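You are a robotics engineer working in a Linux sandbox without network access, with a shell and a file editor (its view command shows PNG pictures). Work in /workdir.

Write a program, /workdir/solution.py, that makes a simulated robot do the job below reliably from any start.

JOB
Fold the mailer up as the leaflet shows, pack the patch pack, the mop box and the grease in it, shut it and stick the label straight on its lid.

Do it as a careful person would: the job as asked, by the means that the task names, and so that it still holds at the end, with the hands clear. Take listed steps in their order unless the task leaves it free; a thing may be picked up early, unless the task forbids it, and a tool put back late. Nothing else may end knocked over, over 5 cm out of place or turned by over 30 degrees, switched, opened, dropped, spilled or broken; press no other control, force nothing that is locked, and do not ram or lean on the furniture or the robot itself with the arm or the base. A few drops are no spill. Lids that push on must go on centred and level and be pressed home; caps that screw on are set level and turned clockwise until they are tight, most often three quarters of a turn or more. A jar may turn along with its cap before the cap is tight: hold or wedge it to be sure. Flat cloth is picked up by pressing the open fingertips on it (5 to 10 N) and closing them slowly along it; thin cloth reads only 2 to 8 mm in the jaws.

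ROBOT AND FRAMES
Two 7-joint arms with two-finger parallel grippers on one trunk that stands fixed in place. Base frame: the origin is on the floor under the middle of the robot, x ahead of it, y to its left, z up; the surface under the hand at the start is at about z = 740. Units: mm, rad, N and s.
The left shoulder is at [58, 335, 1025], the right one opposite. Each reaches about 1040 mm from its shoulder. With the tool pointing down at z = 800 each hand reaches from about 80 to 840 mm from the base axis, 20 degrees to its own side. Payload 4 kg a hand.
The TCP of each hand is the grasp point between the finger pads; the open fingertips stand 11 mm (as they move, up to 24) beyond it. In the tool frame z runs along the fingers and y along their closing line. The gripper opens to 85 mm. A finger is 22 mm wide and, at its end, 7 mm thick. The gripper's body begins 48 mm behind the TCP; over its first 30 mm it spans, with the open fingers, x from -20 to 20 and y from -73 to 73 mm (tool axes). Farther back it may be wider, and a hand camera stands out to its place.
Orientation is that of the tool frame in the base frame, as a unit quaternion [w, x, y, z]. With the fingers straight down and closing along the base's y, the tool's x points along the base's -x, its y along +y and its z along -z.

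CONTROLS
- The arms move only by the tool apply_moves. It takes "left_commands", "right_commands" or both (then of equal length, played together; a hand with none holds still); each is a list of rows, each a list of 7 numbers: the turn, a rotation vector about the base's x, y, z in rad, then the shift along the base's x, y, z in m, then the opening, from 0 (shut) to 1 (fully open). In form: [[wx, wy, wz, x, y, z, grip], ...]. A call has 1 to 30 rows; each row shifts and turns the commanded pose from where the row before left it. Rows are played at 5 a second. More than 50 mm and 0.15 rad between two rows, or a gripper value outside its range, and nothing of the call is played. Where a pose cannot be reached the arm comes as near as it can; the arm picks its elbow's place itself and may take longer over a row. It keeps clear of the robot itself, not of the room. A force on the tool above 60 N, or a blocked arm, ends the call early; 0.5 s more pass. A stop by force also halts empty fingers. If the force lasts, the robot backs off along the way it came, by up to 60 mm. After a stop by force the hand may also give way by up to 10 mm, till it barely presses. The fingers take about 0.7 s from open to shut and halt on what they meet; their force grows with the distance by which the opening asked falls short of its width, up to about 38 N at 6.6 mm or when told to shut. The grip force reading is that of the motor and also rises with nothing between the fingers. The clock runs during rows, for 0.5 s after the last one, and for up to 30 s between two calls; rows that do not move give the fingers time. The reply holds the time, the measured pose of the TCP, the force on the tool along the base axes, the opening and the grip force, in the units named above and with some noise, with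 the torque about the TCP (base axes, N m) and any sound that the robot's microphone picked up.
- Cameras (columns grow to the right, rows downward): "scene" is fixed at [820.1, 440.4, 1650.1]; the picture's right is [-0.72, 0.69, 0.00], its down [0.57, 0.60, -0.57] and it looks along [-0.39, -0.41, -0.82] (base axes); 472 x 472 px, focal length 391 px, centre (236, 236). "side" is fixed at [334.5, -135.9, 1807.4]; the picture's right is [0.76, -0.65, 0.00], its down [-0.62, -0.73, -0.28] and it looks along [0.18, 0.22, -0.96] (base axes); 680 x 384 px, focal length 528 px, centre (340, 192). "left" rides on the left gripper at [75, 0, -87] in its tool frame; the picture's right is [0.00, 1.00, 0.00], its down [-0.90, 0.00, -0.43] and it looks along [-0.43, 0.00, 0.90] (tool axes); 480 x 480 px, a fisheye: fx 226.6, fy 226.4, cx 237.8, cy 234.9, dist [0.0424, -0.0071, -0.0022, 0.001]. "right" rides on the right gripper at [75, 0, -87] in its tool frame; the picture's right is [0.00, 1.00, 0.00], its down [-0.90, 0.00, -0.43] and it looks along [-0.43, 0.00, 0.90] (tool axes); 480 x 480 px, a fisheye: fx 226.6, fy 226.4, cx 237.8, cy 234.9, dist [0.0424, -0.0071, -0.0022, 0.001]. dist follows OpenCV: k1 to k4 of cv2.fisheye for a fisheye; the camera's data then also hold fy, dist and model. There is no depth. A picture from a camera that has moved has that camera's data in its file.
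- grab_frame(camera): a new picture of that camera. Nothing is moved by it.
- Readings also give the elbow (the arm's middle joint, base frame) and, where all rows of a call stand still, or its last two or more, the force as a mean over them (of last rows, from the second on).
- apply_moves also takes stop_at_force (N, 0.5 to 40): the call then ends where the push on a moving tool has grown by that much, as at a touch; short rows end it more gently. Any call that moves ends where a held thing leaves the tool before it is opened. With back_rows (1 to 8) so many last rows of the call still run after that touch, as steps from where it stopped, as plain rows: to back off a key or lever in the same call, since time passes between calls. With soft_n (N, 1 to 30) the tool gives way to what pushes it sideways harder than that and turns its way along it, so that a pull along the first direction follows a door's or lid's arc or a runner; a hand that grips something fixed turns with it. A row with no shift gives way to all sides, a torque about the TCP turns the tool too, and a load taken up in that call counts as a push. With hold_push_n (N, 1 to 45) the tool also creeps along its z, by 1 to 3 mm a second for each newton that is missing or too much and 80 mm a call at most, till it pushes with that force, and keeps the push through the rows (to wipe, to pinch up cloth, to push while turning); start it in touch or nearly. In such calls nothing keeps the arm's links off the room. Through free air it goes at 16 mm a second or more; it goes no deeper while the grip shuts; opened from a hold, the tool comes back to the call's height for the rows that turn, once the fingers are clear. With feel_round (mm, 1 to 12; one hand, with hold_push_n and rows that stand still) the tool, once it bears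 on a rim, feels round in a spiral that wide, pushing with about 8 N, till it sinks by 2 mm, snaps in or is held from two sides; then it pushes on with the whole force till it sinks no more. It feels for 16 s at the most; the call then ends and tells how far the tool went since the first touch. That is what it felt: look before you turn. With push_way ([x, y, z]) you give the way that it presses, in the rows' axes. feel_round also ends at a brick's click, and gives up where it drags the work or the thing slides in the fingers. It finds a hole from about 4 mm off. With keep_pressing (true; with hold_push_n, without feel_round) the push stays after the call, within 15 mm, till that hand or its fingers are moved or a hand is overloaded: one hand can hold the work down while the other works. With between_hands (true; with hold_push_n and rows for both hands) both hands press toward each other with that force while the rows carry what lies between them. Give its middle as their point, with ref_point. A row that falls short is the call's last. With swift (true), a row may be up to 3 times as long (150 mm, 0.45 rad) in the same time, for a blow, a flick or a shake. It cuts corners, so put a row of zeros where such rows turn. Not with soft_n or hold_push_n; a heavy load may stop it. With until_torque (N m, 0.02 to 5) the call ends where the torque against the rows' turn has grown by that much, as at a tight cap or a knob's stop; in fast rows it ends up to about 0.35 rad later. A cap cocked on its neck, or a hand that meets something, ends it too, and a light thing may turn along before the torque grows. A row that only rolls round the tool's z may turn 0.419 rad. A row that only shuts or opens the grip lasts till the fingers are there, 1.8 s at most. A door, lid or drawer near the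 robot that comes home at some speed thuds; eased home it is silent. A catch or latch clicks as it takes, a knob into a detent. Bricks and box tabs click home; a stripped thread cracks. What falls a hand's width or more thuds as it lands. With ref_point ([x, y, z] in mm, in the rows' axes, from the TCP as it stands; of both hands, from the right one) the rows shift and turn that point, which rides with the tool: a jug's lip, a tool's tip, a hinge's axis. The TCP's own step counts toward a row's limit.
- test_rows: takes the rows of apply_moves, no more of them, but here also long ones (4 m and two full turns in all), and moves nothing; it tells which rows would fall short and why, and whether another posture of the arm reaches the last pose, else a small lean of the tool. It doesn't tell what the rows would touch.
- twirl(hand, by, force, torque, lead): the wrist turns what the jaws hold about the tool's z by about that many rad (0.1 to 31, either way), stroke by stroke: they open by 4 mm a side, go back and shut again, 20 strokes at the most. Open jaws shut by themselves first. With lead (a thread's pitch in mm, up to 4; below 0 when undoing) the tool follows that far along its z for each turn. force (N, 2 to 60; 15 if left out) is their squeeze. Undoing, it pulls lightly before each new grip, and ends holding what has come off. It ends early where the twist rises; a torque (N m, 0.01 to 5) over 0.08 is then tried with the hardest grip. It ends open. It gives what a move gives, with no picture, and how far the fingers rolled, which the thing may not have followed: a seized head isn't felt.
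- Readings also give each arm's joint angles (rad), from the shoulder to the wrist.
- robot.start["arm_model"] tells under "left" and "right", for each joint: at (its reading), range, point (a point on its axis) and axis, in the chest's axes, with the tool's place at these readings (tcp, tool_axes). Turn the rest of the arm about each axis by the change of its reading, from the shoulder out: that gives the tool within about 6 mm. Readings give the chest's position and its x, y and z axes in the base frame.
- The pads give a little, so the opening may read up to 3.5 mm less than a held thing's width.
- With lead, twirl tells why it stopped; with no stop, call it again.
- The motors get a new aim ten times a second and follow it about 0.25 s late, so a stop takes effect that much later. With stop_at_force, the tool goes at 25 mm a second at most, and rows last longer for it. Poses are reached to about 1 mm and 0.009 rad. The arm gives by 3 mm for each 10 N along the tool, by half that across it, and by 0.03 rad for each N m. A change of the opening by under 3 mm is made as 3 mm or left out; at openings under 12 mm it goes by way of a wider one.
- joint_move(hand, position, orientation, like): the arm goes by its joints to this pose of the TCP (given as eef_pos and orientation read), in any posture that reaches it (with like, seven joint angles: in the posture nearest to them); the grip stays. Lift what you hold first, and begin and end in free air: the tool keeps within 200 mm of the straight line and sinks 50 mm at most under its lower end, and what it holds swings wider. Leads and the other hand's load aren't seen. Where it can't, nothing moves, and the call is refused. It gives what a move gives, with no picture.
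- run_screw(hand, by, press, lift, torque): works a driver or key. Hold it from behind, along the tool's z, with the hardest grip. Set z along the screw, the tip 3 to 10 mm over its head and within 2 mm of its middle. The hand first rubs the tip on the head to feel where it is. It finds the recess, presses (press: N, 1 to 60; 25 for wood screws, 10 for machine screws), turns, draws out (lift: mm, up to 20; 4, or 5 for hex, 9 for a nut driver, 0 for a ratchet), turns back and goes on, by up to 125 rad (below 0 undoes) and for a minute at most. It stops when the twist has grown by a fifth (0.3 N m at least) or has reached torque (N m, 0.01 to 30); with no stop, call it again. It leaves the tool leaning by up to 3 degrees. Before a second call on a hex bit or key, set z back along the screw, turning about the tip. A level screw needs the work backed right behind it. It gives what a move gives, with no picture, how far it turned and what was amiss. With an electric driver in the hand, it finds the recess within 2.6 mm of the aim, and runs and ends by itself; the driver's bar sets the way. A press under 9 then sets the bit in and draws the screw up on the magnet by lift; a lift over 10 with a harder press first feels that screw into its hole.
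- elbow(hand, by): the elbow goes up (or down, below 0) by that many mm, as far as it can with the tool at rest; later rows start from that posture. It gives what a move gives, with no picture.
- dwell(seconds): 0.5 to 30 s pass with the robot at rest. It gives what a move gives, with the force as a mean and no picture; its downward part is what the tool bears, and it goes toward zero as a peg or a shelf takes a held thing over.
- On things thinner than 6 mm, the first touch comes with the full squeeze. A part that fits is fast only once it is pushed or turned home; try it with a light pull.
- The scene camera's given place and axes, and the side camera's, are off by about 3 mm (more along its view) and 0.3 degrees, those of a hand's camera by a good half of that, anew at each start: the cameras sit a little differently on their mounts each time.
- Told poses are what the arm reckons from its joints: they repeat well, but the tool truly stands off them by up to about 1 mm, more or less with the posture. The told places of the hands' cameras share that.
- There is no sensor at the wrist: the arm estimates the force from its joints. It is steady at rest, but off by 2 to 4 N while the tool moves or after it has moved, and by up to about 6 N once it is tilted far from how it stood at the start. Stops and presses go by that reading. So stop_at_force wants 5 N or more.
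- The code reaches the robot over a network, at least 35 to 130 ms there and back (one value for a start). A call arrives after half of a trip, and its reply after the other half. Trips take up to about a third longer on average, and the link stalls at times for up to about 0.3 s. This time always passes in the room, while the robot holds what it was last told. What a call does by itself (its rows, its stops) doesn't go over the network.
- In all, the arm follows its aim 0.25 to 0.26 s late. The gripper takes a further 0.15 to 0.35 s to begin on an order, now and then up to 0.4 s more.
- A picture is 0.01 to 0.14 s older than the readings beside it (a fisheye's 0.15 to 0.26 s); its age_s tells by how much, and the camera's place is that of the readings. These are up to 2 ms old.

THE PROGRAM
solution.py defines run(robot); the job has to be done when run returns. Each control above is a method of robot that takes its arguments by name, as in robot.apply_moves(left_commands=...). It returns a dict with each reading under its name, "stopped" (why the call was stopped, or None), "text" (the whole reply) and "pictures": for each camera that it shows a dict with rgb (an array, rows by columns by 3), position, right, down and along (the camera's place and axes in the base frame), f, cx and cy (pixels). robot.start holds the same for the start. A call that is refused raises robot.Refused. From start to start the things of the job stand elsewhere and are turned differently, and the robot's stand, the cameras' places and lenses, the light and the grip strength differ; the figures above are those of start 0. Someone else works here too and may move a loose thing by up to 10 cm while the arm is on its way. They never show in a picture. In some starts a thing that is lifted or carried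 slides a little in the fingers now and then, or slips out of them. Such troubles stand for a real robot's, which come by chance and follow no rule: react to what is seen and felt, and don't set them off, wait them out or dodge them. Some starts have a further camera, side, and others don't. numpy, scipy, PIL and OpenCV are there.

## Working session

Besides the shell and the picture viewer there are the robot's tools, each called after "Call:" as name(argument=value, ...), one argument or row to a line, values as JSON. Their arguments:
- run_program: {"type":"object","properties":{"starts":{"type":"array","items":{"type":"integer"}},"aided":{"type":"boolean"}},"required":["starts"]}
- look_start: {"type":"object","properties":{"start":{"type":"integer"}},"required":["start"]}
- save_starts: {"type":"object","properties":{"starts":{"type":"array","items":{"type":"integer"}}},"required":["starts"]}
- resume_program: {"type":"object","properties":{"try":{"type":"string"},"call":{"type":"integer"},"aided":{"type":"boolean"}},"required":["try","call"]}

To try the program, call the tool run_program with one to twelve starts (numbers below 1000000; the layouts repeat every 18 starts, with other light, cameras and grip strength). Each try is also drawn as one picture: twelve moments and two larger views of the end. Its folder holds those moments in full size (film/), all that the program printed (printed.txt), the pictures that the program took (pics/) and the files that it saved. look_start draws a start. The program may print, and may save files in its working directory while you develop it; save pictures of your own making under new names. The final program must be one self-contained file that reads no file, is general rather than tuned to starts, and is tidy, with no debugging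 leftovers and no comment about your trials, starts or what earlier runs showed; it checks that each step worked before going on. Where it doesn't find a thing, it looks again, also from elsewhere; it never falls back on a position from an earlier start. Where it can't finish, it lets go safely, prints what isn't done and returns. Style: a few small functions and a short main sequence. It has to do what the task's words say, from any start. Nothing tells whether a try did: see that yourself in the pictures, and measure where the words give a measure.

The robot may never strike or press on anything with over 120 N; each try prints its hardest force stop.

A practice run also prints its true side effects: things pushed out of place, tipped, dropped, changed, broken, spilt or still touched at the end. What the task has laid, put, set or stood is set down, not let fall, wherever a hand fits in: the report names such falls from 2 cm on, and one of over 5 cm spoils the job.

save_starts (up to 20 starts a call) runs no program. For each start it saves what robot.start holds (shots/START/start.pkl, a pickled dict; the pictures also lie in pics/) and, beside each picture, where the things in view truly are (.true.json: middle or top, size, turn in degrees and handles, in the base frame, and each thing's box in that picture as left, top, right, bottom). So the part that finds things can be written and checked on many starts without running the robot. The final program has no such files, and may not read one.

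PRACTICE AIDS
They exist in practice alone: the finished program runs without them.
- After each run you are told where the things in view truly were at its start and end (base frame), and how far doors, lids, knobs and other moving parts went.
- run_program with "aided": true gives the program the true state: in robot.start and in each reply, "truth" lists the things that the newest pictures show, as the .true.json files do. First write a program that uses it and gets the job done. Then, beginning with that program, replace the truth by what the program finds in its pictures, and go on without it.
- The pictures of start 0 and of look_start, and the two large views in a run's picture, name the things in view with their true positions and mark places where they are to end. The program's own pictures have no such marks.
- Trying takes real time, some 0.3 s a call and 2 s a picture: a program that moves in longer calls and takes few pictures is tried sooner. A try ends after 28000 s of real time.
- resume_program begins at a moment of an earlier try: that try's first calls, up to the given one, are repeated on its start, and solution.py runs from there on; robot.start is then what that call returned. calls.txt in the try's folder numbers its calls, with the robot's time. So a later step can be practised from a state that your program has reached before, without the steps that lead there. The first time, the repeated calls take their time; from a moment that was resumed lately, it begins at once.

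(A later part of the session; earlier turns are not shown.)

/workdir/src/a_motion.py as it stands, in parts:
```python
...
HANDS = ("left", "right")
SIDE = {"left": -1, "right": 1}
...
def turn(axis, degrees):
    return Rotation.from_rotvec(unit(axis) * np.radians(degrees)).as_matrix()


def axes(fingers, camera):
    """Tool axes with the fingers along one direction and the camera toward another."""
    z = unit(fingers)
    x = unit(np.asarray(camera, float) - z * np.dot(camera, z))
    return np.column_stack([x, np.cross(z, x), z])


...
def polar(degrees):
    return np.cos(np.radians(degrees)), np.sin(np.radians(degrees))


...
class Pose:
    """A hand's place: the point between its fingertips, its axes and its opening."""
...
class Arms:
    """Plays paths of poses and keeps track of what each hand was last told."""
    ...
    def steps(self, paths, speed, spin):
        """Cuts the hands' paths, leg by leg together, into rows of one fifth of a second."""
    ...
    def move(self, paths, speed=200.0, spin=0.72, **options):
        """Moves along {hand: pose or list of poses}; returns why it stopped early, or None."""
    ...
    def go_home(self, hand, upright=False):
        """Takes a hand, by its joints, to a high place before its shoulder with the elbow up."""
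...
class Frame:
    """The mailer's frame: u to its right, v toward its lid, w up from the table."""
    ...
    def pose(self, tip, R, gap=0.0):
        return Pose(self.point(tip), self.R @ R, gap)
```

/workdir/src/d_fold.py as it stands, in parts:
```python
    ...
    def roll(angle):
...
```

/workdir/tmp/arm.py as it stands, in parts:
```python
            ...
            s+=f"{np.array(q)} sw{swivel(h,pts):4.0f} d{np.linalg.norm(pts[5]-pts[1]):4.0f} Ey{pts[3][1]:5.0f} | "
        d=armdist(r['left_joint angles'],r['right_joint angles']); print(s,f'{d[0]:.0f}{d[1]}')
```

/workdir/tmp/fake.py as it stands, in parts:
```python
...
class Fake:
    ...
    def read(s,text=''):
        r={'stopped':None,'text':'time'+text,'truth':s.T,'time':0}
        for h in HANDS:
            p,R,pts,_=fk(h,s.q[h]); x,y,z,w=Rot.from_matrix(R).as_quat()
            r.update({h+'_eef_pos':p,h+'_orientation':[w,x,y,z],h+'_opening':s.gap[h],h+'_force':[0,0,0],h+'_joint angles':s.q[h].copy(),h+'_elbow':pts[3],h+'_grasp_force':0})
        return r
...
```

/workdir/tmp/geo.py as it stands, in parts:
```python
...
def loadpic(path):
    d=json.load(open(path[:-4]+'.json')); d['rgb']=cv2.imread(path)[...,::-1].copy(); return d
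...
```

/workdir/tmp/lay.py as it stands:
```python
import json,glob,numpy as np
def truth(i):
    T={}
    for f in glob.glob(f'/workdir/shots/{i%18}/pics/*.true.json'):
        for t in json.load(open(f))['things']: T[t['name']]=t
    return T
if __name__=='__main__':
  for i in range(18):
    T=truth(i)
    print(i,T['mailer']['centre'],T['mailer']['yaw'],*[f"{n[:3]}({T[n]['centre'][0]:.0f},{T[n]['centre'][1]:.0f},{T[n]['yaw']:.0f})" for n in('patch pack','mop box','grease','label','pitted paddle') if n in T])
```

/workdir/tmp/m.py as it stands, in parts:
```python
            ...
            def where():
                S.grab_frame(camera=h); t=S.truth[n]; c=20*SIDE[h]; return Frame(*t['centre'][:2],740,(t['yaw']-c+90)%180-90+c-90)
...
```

```bash
cd /workdir && cat > src/b_vision.py <<'E'


# ---------------------------------------------------------------- seeing

TINTS = {"card": (18, 41, 0.35), "grease": (41, 60, 0.6), "patch pack": (85, 165, 0.18), "mop box": (195, 245, 0.38)}
SIZES = {"patch pack": (85, 50, 18), "mop box": (90, 40, 17), "grease": (85, 28, 20)}
CELL = 4.0
GRID = np.stack(np.meshgrid(np.arange(200, 960, CELL), np.arange(-700, 700, CELL), indexing="ij"), -1)


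class View:
    """A picture from a hand's camera, with its colours balanced on the grey of the table."""

    def __init__(self, picture):
        self.picture = picture
        rgb = cv2.GaussianBlur(picture["rgb"].astype(np.float32), (0, 0), 0.8)
        high, low = rgb.max(2), rgb.min(2)
        grey = (high - low < 0.22 * high) & (high > 0.6 * np.percentile(high, 90))
        rgb /= np.median(rgb[grey], 0).astype(np.float32) if grey.any() else 150
        self.hue, self.saturation, self.light = cv2.split(cv2.cvtColor(rgb, cv2.COLOR_RGB2HSV))

    def project(self, points):
        p = self.picture
        x, y, z = np.moveaxis((points - np.array(p["position"])) @ np.array([p["right"], p["down"], p["along"]]).T, -1, 0)
        radius = np.hypot(x, y) + 1e-9
        angle = np.minimum(np.arctan2(radius, z), 1.5)
        bent = angle * np.polyval([*p["dist"][::-1], 1], angle ** 2) / radius
        return np.stack([p["cx"] + p["f"] * bent * x, p["cy"] + p["fy"] * bent * y], -1)

    def sample(self, image, points):
        pixels = self.project(points).astype(np.float32)
        return cv2.remap(image.astype(np.float32), pixels[..., 0], pixels[..., 1], cv2.INTER_LINEAR)

    def plan(self, image, z):
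        """The image as seen from above on the table's grid, for things at this height."""
        return self.sample(image, np.dstack([GRID, np.full(GRID.shape[:2], z)]))

    def tint(self, name):
        """For each pixel, 1 where it has this colour, -1 where it has not and 0 where it is too dark to tell."""
        if name == "white":
            return np.clip((self.light - 0.8) / 0.25, -1, 1) * (self.saturation < 0.2) * (self.light > 0.05)
        first, last, full = TINTS[name]
        share = self.saturation * (self.hue > first) * (self.hue < last) / full
        return np.clip(4 * share - 2, -1, 1) * np.clip((self.light - 0.22) / 0.15, 0, 1)


def outline(corners, step=25):
    """The corners of a polygon, with points between them so that its sides can bend in a picture."""
    corners = np.array(corners, float)
    return np.vstack([np.linspace(a, b, int(np.linalg.norm(b - a) // step) + 1, endpoint=False)
                      for a, b in zip(corners, np.roll(corners, -1, 0))])


def rectangle(u0, u1, v0, v1, w=0.0):
    return outline([(u0, v0, w), (u1, v0, w), (u1, v1, w), (u0, v1, w)])


def cuboid(length, width, height):
    foot = np.array([(-1, -1, 0), (1, -1, 0), (1, 1, 0), (-1, 1, 0)]) * [length / 2, width / 2, 0]
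    top = foot + height * Z
    return [outline(top)] + [outline([foot[i - 1], foot[i], top[i], top[i - 1]]) for i in range(4)]


class Match:
    """Rates how well a shape covers one colour in some views, and finds its best figures."""

    def __init__(self, views, tint, shape, rim=False):
        self.views, self.shape, self.rim = views, shape, rim
        self.tints = [cv2.resize(view.tint(tint), None, fx=2, fy=2) for view in views]

    def rate(self, figures):
        """The sum of the colour over the shape, and over how many pixels it could be seen."""
        faces = self.shape(figures)
        ends = np.cumsum([len(face) for face in faces])[:-1]
        total = seen = 0.0
        for view, tint in zip(self.views, self.tints):
            pixels = 2 * view.project(np.vstack(faces)) + 0.5
            low = np.clip(pixels.min(0), 0, len(tint) - 2).astype(int)
            part = tint[low[1]:, low[0]:][tuple(slice(int(n) + 2) for n in np.maximum(pixels.max(0) - low, 0)[::-1])]
            cover = np.zeros(part.shape, np.float32)
            for index, face in enumerate(np.split(np.round((pixels - low) * 16).astype(np.int32), ends)):
                cv2.fillPoly(cover, [face], -1 if self.rim and index == 0 else 1, shift=4)
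            cover *= part
            total, seen = total + cover.sum(), seen + np.abs(cover).sum()
        return total, seen

    def fit(self, guess, steps):
        """Improves the figures named in steps, by ever finer steps; returns them and the share that fits."""
        best, score = dict(guess), self.rate(guess)[0]
        for scale in 0.5 ** np.arange(7):
            for _ in range(12):
                before = score
                for name, sign in itertools.product(steps, (1, -1)):
                    trial = {**best, name: best[name] + sign * scale * steps[name]}
                    rating = self.rate(trial)[0]
                    if rating > score:
                        best, score = trial, rating
                if score == before:
                    break
        return best, score / (self.rate(best)[1] + 50)


def frame_of(figures):
    return Frame(figures["x"], figures["y"], figures["z"], figures["yaw"])


def figures_of(frame):
    return dict(zip("xyz", frame.origin), yaw=frame.yaw)


def blobs(mask):
    """The points of the table's grid in each connected part of the mask, the largest first."""
    count, labels = cv2.connectedComponents(cv2.morphologyEx(mask.astype(np.uint8), cv2.MORPH_CLOSE, np.ones((3, 3))))
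    return sorted((GRID[labels == i] for i in range(1, count)), key=len, reverse=True)


def mirrored(half):
    return half + [(-u, v) for u, v in half[::-1]]


def blank_panels():
    """Each panel of the blank: its parent, a point on its crease, the crease's axis and its outline."""
    panels = {"floor": (None, (0, 56.5), -X, mirrored([(98.3, -56.5), (98.3, 56.5)])),
              "front": ("floor", (0, -56.5), -X, mirrored([(95, -56.5), (95, -114)])),
              "back": ("floor", (0, 56.5), X, mirrored([(95, 56.5), (95, 114.6)])),
              "lid": ("back", (0, 114.6), X, mirrored([(87, 114.6), (87, 224.3)])),
              "tuck": ("lid", (0, 224.3), X, mirrored([(82, 224.3), (81, 262), (77, 271), (67, 276.5)]))}
    ear = [(95, 59), (147.5, 59), (147.5, 97), (124, 110), (95, 112.5)]
    for hand, s in SIDE.items():
        for name, parent, corners in (
                ("front ear", "front", [(u, -v) for u, v in ear]), ("back ear", "back", ear),
                ("outer", "floor", [(98.3, -58.5), (156.4, -58.5), (156.4, 58.5), (98.3, 58.5)]),
                ("top", hand + " outer", [(156.4, -58.5), (163.1, -58.5), (163.1, 58.5), (156.4, 58.5)]),
                ("inner", hand + " top", [(163.1, -54), (220.3, -51), (220.3, 51), (163.1, 54)]),
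                ("wing", "lid", [(87, 118), (100, 122), (115, 134), (128, 150), (136, 167), (136, 201), (87, 217)])):
            panels[f"{hand} {name}"] = (parent, (s * corners[0][0], 0), -s * Y, [(s * u, v) for u, v in corners])
    return {name: (parent, np.array([*point, 1.4]), axis, outline([(u, v, 0) for u, v in corners]))
            for name, (parent, point, axis, corners) in panels.items()}


PANELS = blank_panels()


def mailer_faces(figures):
    """Both faces of every panel, for a place and the angles of the creases."""
    frame = frame_of(figures)
    placed, faces = {None: (frame.R, frame.origin)}, []
    for name, (parent, point, axis, corners) in PANELS.items():
        R, shift = placed[parent]
        if figures.get(name):
            fold = turn(axis, figures[name])
            R, shift = R @ fold, shift + R @ (point - fold @ point)
        placed[name] = R, shift
        faces += [(corners + w * Z) @ R.T + shift for w in (0, 2.8)]
    return faces


def find_blank(views, z):
    """The figures of the flat blank, wherever it lies, and the share of it that fits."""
    match = Match(views, "card", mailer_faces)
    parts = blobs(sum(view.plan(view.tint("card"), z + 2) for view in views) > 0.3)
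    guesses = [dict(zip("xyz", [*part.mean(0), z] - turn(Z, yaw) @ [0, 57, 0]), yaw=yaw) for part in parts[:2] for yaw in range(-180, 180, 12)]
    if not guesses:
        return None, 0.0
    return match.fit(max(guesses, key=lambda guess: match.rate(guess)[0]), dict(x=12, y=12, yaw=4))


def fit_item(views, name, place):
    """The frame of an item near this one, with its long side along u, and the share of it that fits."""
    faces = cuboid(*SIZES[name])
    match = Match(views, name, lambda figures: [frame_of(figures).point(face) for face in faces])
    figures, share = match.fit(figures_of(place), dict(x=6, y=6, yaw=8))
    return frame_of(figures), share


def find_item(views, name, z):
    """The frame of an item on the table, or None."""
    length, width, height = SIZES[name]
    for part in blobs(np.max([view.plan(view.tint(name), z + height) for view in views], 0) > 0.5)[:4]:
        if 0.35 < len(part) * CELL ** 2 / (length * width) < 3:
            u, v = np.linalg.svd(part - part.mean(0), full_matrices=False)[2][0]
            place, share = fit_item(views, name, Frame(*part.mean(0), z, np.degrees(np.arctan2(v, u))))
            if share > 0.5:
                return place
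    return None
E
sed -i '1s/.*/import itertools\nimport re/' src/a_motion.py
cat > tmp/lib.py <<'E'
import sys,glob,time,pickle; sys.path.insert(0,'/workdir/tmp')
from geo import loadpic
from lay import truth
G={}; exec(''.join(open(f).read() for f in sorted(glob.glob('/workdir/src/[a-z]_*.py'))),G); globals().update({k:v for k,v in G.items() if not k.startswith('__')})
np.set_printoptions(precision=1,suppress=True,linewidth=200)
def vw(d,*ns): return [View(loadpic(glob.glob(f'/workdir/runs/{d}*/pics/{n}*.png')[0])) for n in ns]
def draw(view,faces,s=1):
    im=cv2.resize(np.ascontiguousarray(view.picture['rgb'][...,::-1]),None,fx=s,fy=s,interpolation=cv2.INTER_CUBIC)
    for f in faces: cv2.polylines(im,[np.round(((view.project(f)+.5)*s-.5)*16).astype(np.int32)],True,(255,0,255),1,cv2.LINE_AA,4)
    return im
def sheet(ims,c=3):
    ims=list(ims)
    while len(ims)%c: ims.append(ims[0]*0)
    cv2.imwrite('/workdir/tmp/a.png',np.vstack([np.hstack(ims[i:i+c]) for i in range(0,len(ims),c)]))
E
cat > tmp/v1.py <<'E'
from lib import *
for s in (19,21,22,27,31,32):
    V=vw(f'036_start{s}','006','007','013','014'); T=truth(s); m=T['mailer']; out=[]; t=time.time()
    for vs in (V[:2],V[2:],V[2:3],V[3:],V):
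        f,q=find_blank(vs,740); out.append(f"({f['x']-m['centre'][0]:.1f},{f['y']-m['centre'][1]:.1f},{(f['yaw']-m['yaw']+180)%360-180:.1f};{q:.2f})")
    f,q=Match(V,'card',mailer_faces).fit(f,dict(x=2,y=2,z=4,yaw=1))
    print(s,*out,'z',round(f['z'],1),f'{time.time()-t:.1f}s'); out=[]
    for n in SIZES:
        p=find_item(V[:2],n,740)
        out.append(n[:3]+(' none' if p is None else f"({p.origin[0]-T[n]['centre'][0]:.1f},{p.origin[1]-T[n]['centre'][1]:.1f},{(p.yaw-T[n]['yaw']+90)%180-90:.1f};{fit_item(V[:2],n,p)[1]:.2f})"))
    print('    ',*out)
E
cd tmp && python3 v1.py
```

```text
19 (-0.4,3.0,-0.1;0.98) (-0.2,-0.6,-0.1;0.98) (4.6,-1.8,0.1;0.99) (-1.8,0.1,0.1;0.99) (-0.2,0.8,-0.1;0.98) z 739.9 1.1s
     pat(2.6,4.4,0.8;0.89) mop(3.3,3.3,-2.1;0.69) gre(-0.3,1.2,1.1;0.91)
21 (0.6,1.3,-0.1;0.99) (-1.1,-1.3,-0.5;0.97) (0.7,-2.7,-0.2;0.99) (-3.4,1.5,-0.2;0.98) (0.0,0.4,-0.4;0.98) z 740.0 1.0s
     pat(-0.1,1.8,1.2;0.92) mop(0.2,0.3,0.6;0.71) gre(-0.2,2.0,1.0;0.93)
22 (0.8,1.7,-0.5;0.97) (-1.0,-1.2,-0.5;0.97) (0.4,-4.0,-0.1;0.99) (-3.0,2.4,-0.2;0.98) (0.1,0.0,-0.4;0.97) z 740.5 1.2s
     pat(1.5,0.0,0.8;0.93) mop(1.1,0.9,1.3;0.71) gre(1.3,1.1,-0.9;0.93)
27 (2.2,1.5,0.6;0.99) (2.2,1.8,0.2;0.97) (3.2,-3.2,0.5;0.98) (1.0,4.2,0.5;0.99) (2.2,1.8,0.3;0.98) z 740.1 1.2s
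     pat(1.5,2.7,-0.6;0.92) mop(2.1,2.0,0.1;0.73) gre(2.4,-1.1,0.1;0.97)
31 (-0.5,1.7,-0.2;0.98) (0.9,0.5,-0.2;0.98) (1.8,0.6,-0.1;0.99) (-0.9,0.6,-0.2;0.97) (0.8,1.1,-0.1;0.98) z 738.0 1.3s
     pat(-2.5,4.8,-0.1;0.88) mop(-1.2,3.2,-0.3;0.61) gre(1.0,2.2,-0.1;0.95)
32 (-1.0,2.7,-0.8;0.99) (-2.1,-1.3,-0.6;0.98) (59.1,41.6,-111.0;0.88) (-3.4,-2.3,-0.5;0.99) (-1.4,1.0,-0.6;0.98) z 740.1 1.1s
     pat(0.9,0.6,-0.2;0.90) mop(1.5,0.8,-0.4;0.72) gre(-2.6,1.0,0.4;0.96)
```

```bash
cd /workdir && cat > tmp/v2.py <<'E'
from lib import *
def calib(views,hands,blank):
    rows,rhs=[],[]
    for view,hand in zip(views,hands):
        M=Match([view],'card',mailer_faces); f,q=M.fit(blank,dict(x=3,y=3,yaw=.5))
        faces=mailer_faces(f); pts=np.vstack(faces); seen=view.sample(view.tint('card'),(0.97*(pts-pts.mean(0))+pts.mean(0))[None])[0]>.5
        if q<.85 or seen.mean()<.4: print('   skip',hand,q,seen.mean()); continue
        p=view.picture; ray=pts[seen]-p['position']; slope=(ray[:,:2]/ray[:,2:]).mean(0)
        A=np.c_[np.eye(2),-slope]; Rc=np.array([p['right'],p['down'],p['along']]).T
        row=np.zeros((2,9)); row[:,:2]=np.eye(2); row[:,2]=A[:,2]; k=3+3*HANDS.index(hand); row[:,k:k+3]=-A@Rc
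        c=frame_of(f).point([0,57,0])-frame_of(blank).point([0,57,0])
        rows.append(row/.7); rhs.append(c[:2]/.7)
    rows.append(np.diag([0,0,1/ZS]+[1/2.2]*6)); rhs.append(np.zeros(9))
    A,b=np.vstack(rows),np.concatenate(rhs); s=np.linalg.lstsq(A,b,rcond=None)[0]
    return s,(A@s-b)[:-9]*.7
for ZS in (.1,5):
  for s in (19,21,22,27,31,32):
    V=vw(f'036_start{s}','000_l','000_r','006','007','013','014'); T=truth(s); m=T['mailer']
    f,q=find_blank(V,740); sol,res=calib(V,HANDS*3,f)
    print(s,np.round([f['x']-m['centre'][0],f['y']-m['centre'][1]],1),'->',np.round([f['x']+sol[0]-m['centre'][0],f['y']+sol[1]-m['centre'][1]],1),sol[2:],'res',res)
E
cd tmp && python3 v2.py
```

```text
19 [-0.8  0.1] -> [-1.   0.1] [-0.   4.7  1.9 -0.8  0.9  0.3 -1. ] res [ 0.1 -0.3  0.5  0.3  0.  -0.   0.5 -0.1 -0.7  0.1 -0.3  0. ]
21 [-0.1 -0.9] -> [-0.5 -1.3] [0.  1.4 0.3 1.5 3.  0.2 2.5] res [-0.1  0.4 -0.4  0.  -0.1 -0.2 -0.1  0.   0.5  0.2  0.3 -0.4]
22 [-0.   0.1] -> [-0.5 -0.1] [ 0.   0.8  1.2  2.5  1.4 -0.8  3.9] res [-1.1  0.   0.2 -0.5 -0.6  0.2  0.9  0.2 -0.3  0.7  0.8 -0.6]
27 [1.2 1.2] -> [ 0.4 -0.4] [ 0.   3.   1.3  0.4 -0.8  2.   4.6] res [-1.1  0.   0.8 -0.3 -0.3 -0.2  0.7 -0.2 -0.1  0.8 -0.  -0.2]
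31 [1.  0.2] -> [ 0.2 -0.4] [ 0.   2.2 -0.9 -0.8  1.  -0.5  1.2] res [ 0.4  0.4 -1.5  0.3  1.  -0.3 -0.4  0.2  0.4  0.4  0.  -1. ]
32 [-0.8  0.4] -> [0.2 1. ] [-0.   0.4  0.3  0.1  2.2 -2.1 -1.2] res [-0.5 -0.5  0.6 -0.6 -0.7  0.1 -0.   0.4 -0.7 -0.2  1.3  0.8]
19 [-0.8  0.1] -> [-1.   0.2] [-0.5  4.7  1.7 -0.2  0.9  0.2 -0.8] res [ 0.  -0.3  0.4  0.3  0.1 -0.   0.5 -0.1 -0.7  0.2 -0.3 -0.1]
21 [-0.1 -0.9] -> [-0.5 -1.3] [1.2 1.3 0.7 0.3 3.  0.5 1.3] res [ 0.   0.4 -0.2  0.  -0.3 -0.2 -0.3  0.   0.5 -0.2  0.3 -0.1]
22 [-0.   0.1] -> [-0.5  0.2] [ 2.4  0.8  1.8  0.6  1.4 -0.1  1.1] res [-0.8  0.   0.7 -0.5 -0.9  0.2  0.5  0.2 -0.3  0.   0.8  0.1]
27 [1.2 1.2] -> [ 0.4 -0.4] [ 1.6  3.   1.8 -1.2 -0.8  2.4  3.2] res [-0.9  0.   1.1 -0.2 -0.6 -0.2  0.4 -0.1 -0.1  0.3 -0.   0.3]
31 [1.  0.2] -> [ 0.2 -0.6] [ 1.6  2.2 -0.3 -2.8  1.1 -0.1  0.3] res [ 0.6  0.4 -1.2  0.3  0.7 -0.2 -0.5  0.3  0.4 -0.1  0.  -0.6]
32 [-0.8  0.4] -> [0.2 1.2] [-1.1  0.4 -0.1  1.5  2.1 -2.3 -0.8] res [-0.6 -0.5  0.4 -0.7 -0.5  0.1  0.   0.4 -0.6  0.1  1.3  0.5]
```

```bash
cd /workdir && cat >> src/b_vision.py <<'E'


def fit_label(views, place):
    """The frame of the label near this one, by its white back half on the dark feeder, and the share that fits."""
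    faces = [rectangle(-57, 57, -2, 55), rectangle(-45, 45, -2, 30)]
    match = Match(views, "white", lambda figures: [frame_of(figures).point(face) for face in faces], rim=True)
    figures, share = match.fit(figures_of(place), dict(x=4, y=4, yaw=4))
    return frame_of(figures), share


def find_label(views, z):
    """The frame of the label on its feeder, or None."""
    u, v = np.meshgrid(np.arange(-60, 61, 8.0), np.arange(0, 81, 8.0))
    white = (np.abs(u) < 45) & (v < 30)
    weight = np.where(white, 1 / white.sum(), -1 / (~white).sum())
    plans = [view.plan(view.tint("white"), z + LABEL_HEIGHT) for view in views]
    best = (0, None)
    for yaw in range(-150, -29, 8):
        cells = np.round(np.stack([u, v], -1) @ turn(Z, yaw)[:2, :2].T / CELL).astype(int) + 26
        kernel = np.zeros((53, 53), np.float32)
        np.add.at(kernel, (cells[..., 0], cells[..., 1]), weight)
        rating = sum(cv2.filter2D(plan, -1, kernel, borderType=cv2.BORDER_CONSTANT) for plan in plans)
        if rating.max() > best[0]:
            best = rating.max(), Frame(*GRID.reshape(-1, 2)[rating.argmax()], z + LABEL_HEIGHT, yaw)
    place, share = fit_label(views, best[1]) if best[1] else (None, 0)
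    return place if share > 0.6 else None


def bare_table(views, z):
    """The cells of the grid on which some view shows nothing but the table."""
    bare = np.zeros(GRID.shape[:2], bool)
    for view in views:
        shade = np.log(cv2.GaussianBlur(view.light, (0, 0), 1) + 0.05)
        slope = np.hypot(cv2.Sobel(shade, -1, 1, 0), cv2.Sobel(shade, -1, 0, 1)) / 8
        plain = (slope < 0.025) & (view.saturation < 0.09) & (view.light > 0.5)
        count, labels = cv2.connectedComponents((view.plan(plain, z) > 0.5).astype(np.uint8), connectivity=4)
        for i in range(1, count):
            if (labels == i).sum() * CELL ** 2 > 160 ** 2:
                bare |= labels == i
    return bare
E
sed -i 's/^CELL = 4.0/LABEL_HEIGHT = 75.6\nCELL = 4.0/' src/b_vision.py
cat > tmp/v3.py <<'E'
from lib import *
ims=[]
for s in (19,21,22,27,31,32):
    V=vw(f'036_start{s}','006','007','013','014'); T=truth(s); t=time.time()
    p=find_label(V[:2],740); l=T['label']
    print(s,p and (p.origin-l['centre'],round(p.yaw-l['yaw'],1),fit_label(V[1:2],p)[1]),time.time()-t)
    b=bare_table(V,740)
    rgb=lambda v:np.dstack([v.plan(v.picture['rgb'][...,c],740) for c in(2,1,0)])
    im=np.where(GRID[...,1:]>0,rgb(V[0]),rgb(V[1])); im=np.where(im.max(2,keepdims=True)<12,rgb(V[2]),im); im[b]=im[b]*.6+[0,90,0]
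    ims.append(cv2.resize(im[::-1,::-1].astype(np.uint8),None,fx=2,fy=2))
sheet(ims,2)
E
cd tmp && python3 v3.py
```

```text
19 (array([ 1. ,  1.9, -0.4]), -0.9, np.float32(0.9824571)) 0.1285109519958496
21 (array([ 2. ,  2. , -0.4]), 1.0, np.float32(0.97091717)) 0.11883735656738281
22 (array([ 1.4,  3.2, -0.4]), -0.9, np.float32(0.9856315)) 0.12494039535522461
27 (array([ 2.5, -2.6, -0.4]), -0.1, np.float32(0.98537594)) 0.12908077239990234
31 (array([ 1. ,  2.3, -0.4]), 0.9, np.float32(0.99114686)) 0.13348793983459473
32 (array([-0.1,  2.9, -0.4]), -1.0, np.float32(0.9764418)) 0.1259455680847168
```

View /workdir/tmp/a.png

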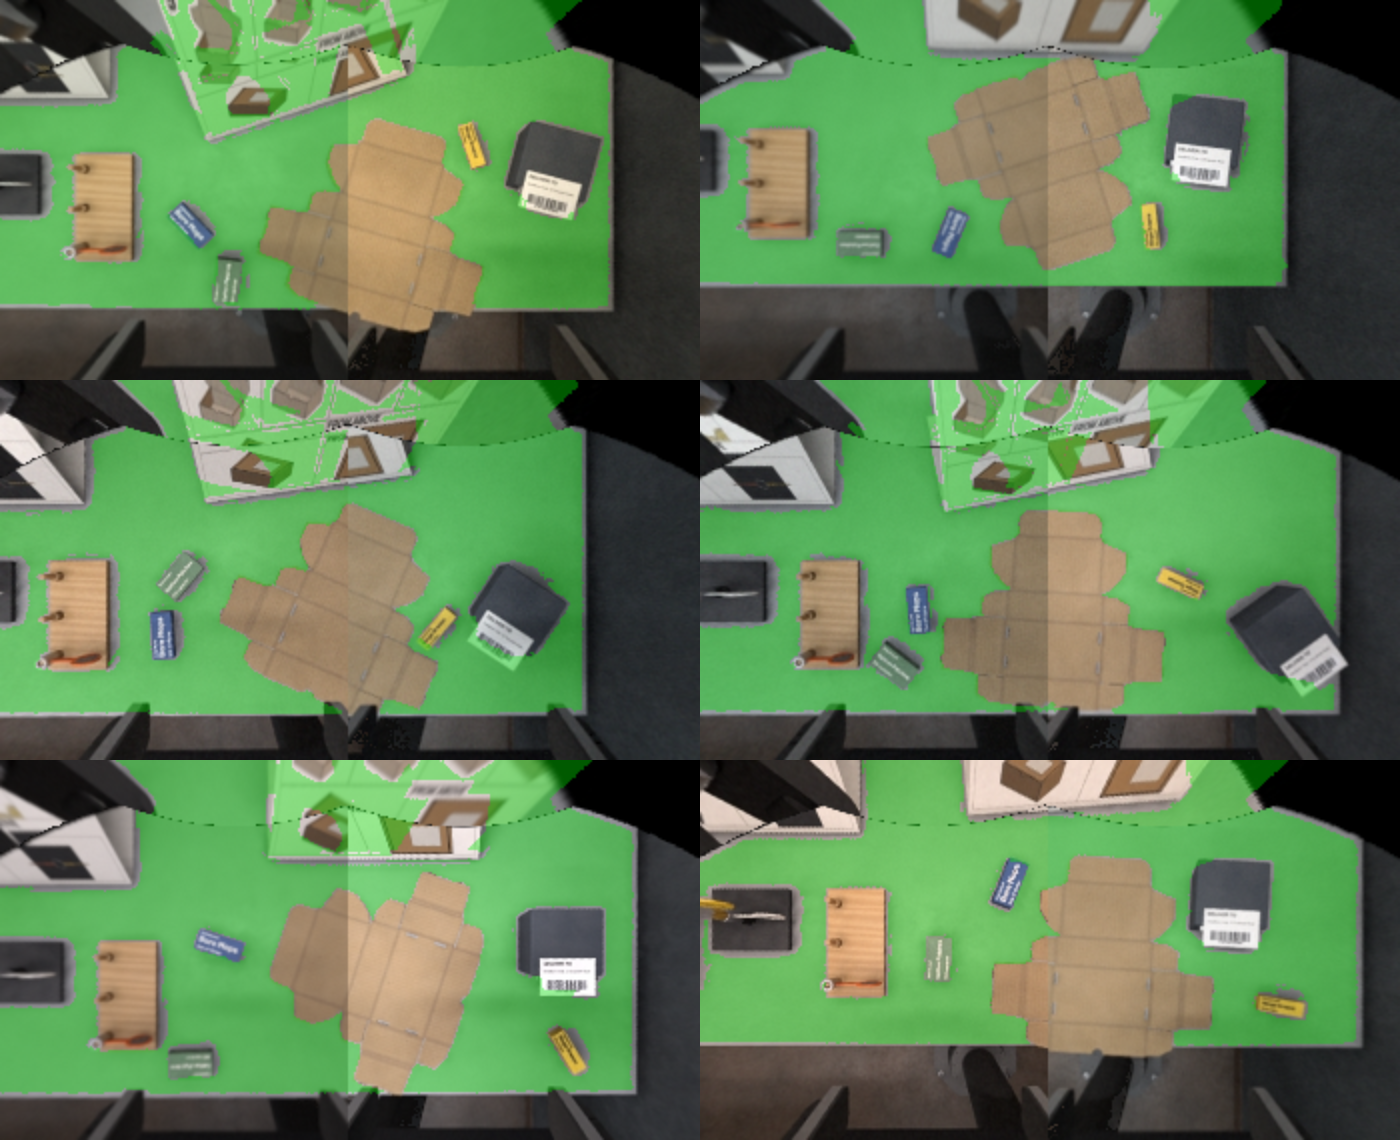

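```bash
cd /workdir && cat > tmp/k1.py <<'E'
import sys; sys.path.insert(0,'/workdir/tmp')
from fake import Fake
import io,contextlib
from lib import *
def trial(s,f):
    F=Fake(s,quiet=True); A=Arms(F); buf=io.StringIO()
    with contextlib.redirect_stdout(buf): f(A)
    bad=[l.split('sw')[-1].split(' ',1)[-1].replace('np.float64','') for l in buf.getvalue().splitlines()]
    return F,bad
W=Frame(545,65,740,-90)
for s in range(18):
    t=truth(s)['label']; L=Frame(*t['centre'],t['yaw']); out=[]
    for pitch,yo in((20,15),(32,15),(32,35),(42,40)):
        def g(place,gap,p,back=0,up=0):
            return place.pose([-24,-20,up]-back*turn(Z,yo)[:,0],turn(Y,p)@turn(Z,yo)@axes(X,Y),gap)
        def f(A):
            A.go_home('left'); A.go_home('right',True)
            T=Frame(*W.point([27,0,58.6]),-90)
            A.move({'left':[g(T,24,36,0,110),g(L,24,pitch,50,30),g(L,24,pitch,40),g(L,24,pitch)]}); f.q=A.reading['left_joint angles']
            A.move({'left':[g(L,0,pitch,0,40),g(T,0,36,0,100),g(T,0,36,0,12)]})
        F,bad=trial(s,f); out.append(f'{pitch}/{yo}:'+(' '.join(bad[:1]) or f'ok{f.q[4]:.1f},{f.q[5]:.1f}'))
    print(s,t['centre'][:2],t['yaw'],' | '.join(out))
E
cd tmp && python3 k1.py
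```

```text
0 [647.0, -322.0] -62.0 20/15:llim=((0.0), 5) | 32/15:llim=((0.12), 5) | 32/35:llim=((0.0), 5) lj6=0.01 | 42/40:llim=((0.0), 5) lj6=0.08
1 [569.0, -370.0] -105.0 20/15:ok-2.0,1.0 | 32/15:ok-1.8,0.9 | 32/35:llim=((0.11), 4) | 42/40:llim=((0.04), 4)
2 [603.0, -298.0] -112.0 20/15:ok-1.8,1.2 | 32/15:ok-1.6,1.1 | 32/35:llim=((0.11), 4) | 42/40:llim=((0.04), 4)
3 [618.0, -292.0] -97.0 20/15:ok-2.1,1.1 | 32/15:ok-1.9,0.9 | 32/35:llim=((0.11), 4) | 42/40:llim=((0.04), 4)
4 [463.0, -292.0] -123.0 20/15:ok-1.7,1.3 | 32/15:ok-1.6,1.2 | 32/35:llim=((0.11), 4) | 42/40:llim=((0.04), 4)
5 [710.0, -419.0] -76.0 20/15:ok-2.5,0.5 | 32/15:arms=136.84 | 32/35:llim=((0.0), 5) lj6=0.0 | 42/40:llim=((0.0), 5) lj6=0.04
6 [479.0, -291.0] -91.0 20/15:ok-2.5,1.1 | 32/15:ok-2.4,0.8 | 32/35:llim=((0.01), 5) | 42/40:llim=((0.0), 5)
7 [557.0, -344.0] -99.0 20/15:ok-2.2,1.0 | 32/15:ok-2.0,0.8 | 32/35:llim=((0.11), 4) | 42/40:llim=((0.0), 5)
8 [515.0, -357.0] -72.0 20/15:llim=((0.0), 5) | 32/15:llim=((0.06), 5) | 32/35:llim=((0.0), 5) | 42/40:llim=((0.0), 5) lj6=0.03
9 [421.0, -470.0] -54.0 20/15:llim=((0.0), 5) lj6=0.03 arms=128.16 | 32/15:llim=((0.0), 5) lj6=0.02 arms=96.41 | 32/35:llim=((0.0), 5) lj6=0.08 arms=31.15 | 42/40:lSHORT=-16.08 llim=((0.0), 5) ljump=-0.51 lj6=0.01 arms=4.06
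10 [543.0, -288.0] -106.0 20/15:ok-2.0,1.2 | 32/15:ok-1.8,1.0 | 32/35:llim=((0.11), 4) | 42/40:llim=((0.04), 4)
11 [659.0, -306.0] -69.0 20/15:ok-2.9,0.8 | 32/15:ok-2.6,0.5 | 32/35:llim=((0.0), 5) | 42/40:llim=((0.0), 5) lj6=0.01
12 [647.0, -331.0] -80.0 20/15:ok-2.5,0.8 | 32/15:ok-2.2,0.6 | 32/35:llim=((0.0), 5) | 42/40:llim=((0.0), 5) lj6=0.13
13 [533.0, -400.0] -90.0 20/15:ok-2.5,0.9 | 32/15:ok-2.3,0.6 | 32/35:llim=((0.0), 5) | 42/40:llim=((0.0), 5)
14 [614.0, -341.0] -93.0 20/15:ok-2.2,0.9 | 32/15:ok-2.0,0.7 | 32/35:llim=((0.11), 4) | 42/40:llim=((0.0), 5)
15 [692.0, -289.0] -112.0 20/15:ok-1.7,1.3 | 32/15:ok-1.5,1.2 | 32/35:llim=((0.11), 4) | 42/40:llim=((0.04), 4)
16 [626.0, -377.0] -70.0 20/15:llim=((0.06), 5) | 32/15:ok-2.7,0.3 | 32/35:llim=((0.0), 5) lj6=0.06 | 42/40:llim=((0.0), 5) lj6=0.05
17 [638.0, -273.0] -81.0 20/15:ok-2.5,1.0 | 32/15:ok-2.3,0.7 | 32/35:llim=((0.01), 5) | 42/40:llim=((0.0), 5)
```

```bash
cd /workdir && cat > tmp/k2.py <<'E'
exec(open('k1.py').read().split("for s in range(18)")[0])
for h,x,y in (('left',360,310),('left',748,287),('left',706,81),('left',470,410),('right',370,-290),('right',380,-433),('right',470,-456),('right',664,-246),('right',465,-180)):
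    out=[]; sg=SIDE[h]
    for a in(-25,40,100,155):
        def f(A):
            A.go_home('left',True); A.go_home('right',True)
            P=lambda x,y,z,a:Pose([x,y,z],axes(-Z,[*polar(sg*a),0]),40)
            A.move({h:[P(x,y,900,a),P(x,y,745,a)]}); f.a=A.reading[h+'_joint angles'][6]
            A.move({h:[P(x,y,785,a),P(x,65-sg*200,785,(a+180)/2),P(555,65-sg*170,785,180),P(555,65-sg*140,815,180),P(555,65+sg*40,815,180),P(555,65+sg*40,748,180)]}); f.b=A.reading[h+'_joint angles'][6]
        F,bad=trial(7,f); out.append(f'{a}:{f.a:.1f},{f.b:.1f} '+' '.join(bad))
    print(h,x,y,' | '.join(out))
E
cd tmp && python3 k2.py
```

```text
left 360 310 -25:-0.8,2.0  | 40:0.2,2.0  | 100:1.0,2.1  | 155:1.8,2.1 
left 748 287 -25:-0.6,2.1  | 40:0.5,2.1  | 100:1.5,2.1  | 155:2.4,2.1 
left 706 81 -25:-0.9,2.0  | 40:0.2,2.0  | 100:1.2,2.1  | 155:2.1,2.1 
left 470 410 -25:-0.4,2.0  | 40:0.5,2.0  | 100:1.4,2.1  | 155:2.2,2.1 
right 370 -290 -25:-0.8,2.0 arms=136.7 | 40:0.1,2.0 arms=136.7 | 100:1.0,2.1 arms=136.71 | 155:1.7,2.1 wall=-428.33 wall=-421.38 arms=136.71
right 380 -433 -25:-0.3,2.0 wall=-433.29 wall=-433.29 arms=136.7 | 40:0.7,2.1 wall=-443.75 wall=-438.13 arms=136.71 | 100:1.5,2.1 wall=-467.25 wall=-464.46 arms=136.72 | 155:2.3,2.1 wall=-499.21 wall=-497.73 arms=136.72
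right 470 -456 -25:-0.3,2.0 wall=-456.29 wall=-456.29 arms=136.7 | 40:0.6,2.0 wall=-470.9 wall=-465.54 arms=136.71 | 100:1.5,2.1 wall=-506.33 wall=-501.94 arms=136.71 | 155:2.3,2.1 wall=-547.38 wall=-543.06 arms=136.71
right 664 -246 -25:-0.7,2.0 arms=136.7 | 40:0.3,2.0 arms=136.71 | 100:1.2,2.0 arms=136.71 | 155:2.1,2.0 wall=-414.18 wall=-413.93 arms=136.71
right 465 -180 -25:-1.0,2.0 arms=136.7 | 40:-0.1,2.0 arms=136.7 | 100:0.8,2.0 arms=136.71 | 155:1.6,2.0 wall=-406.34 arms=136.71
```

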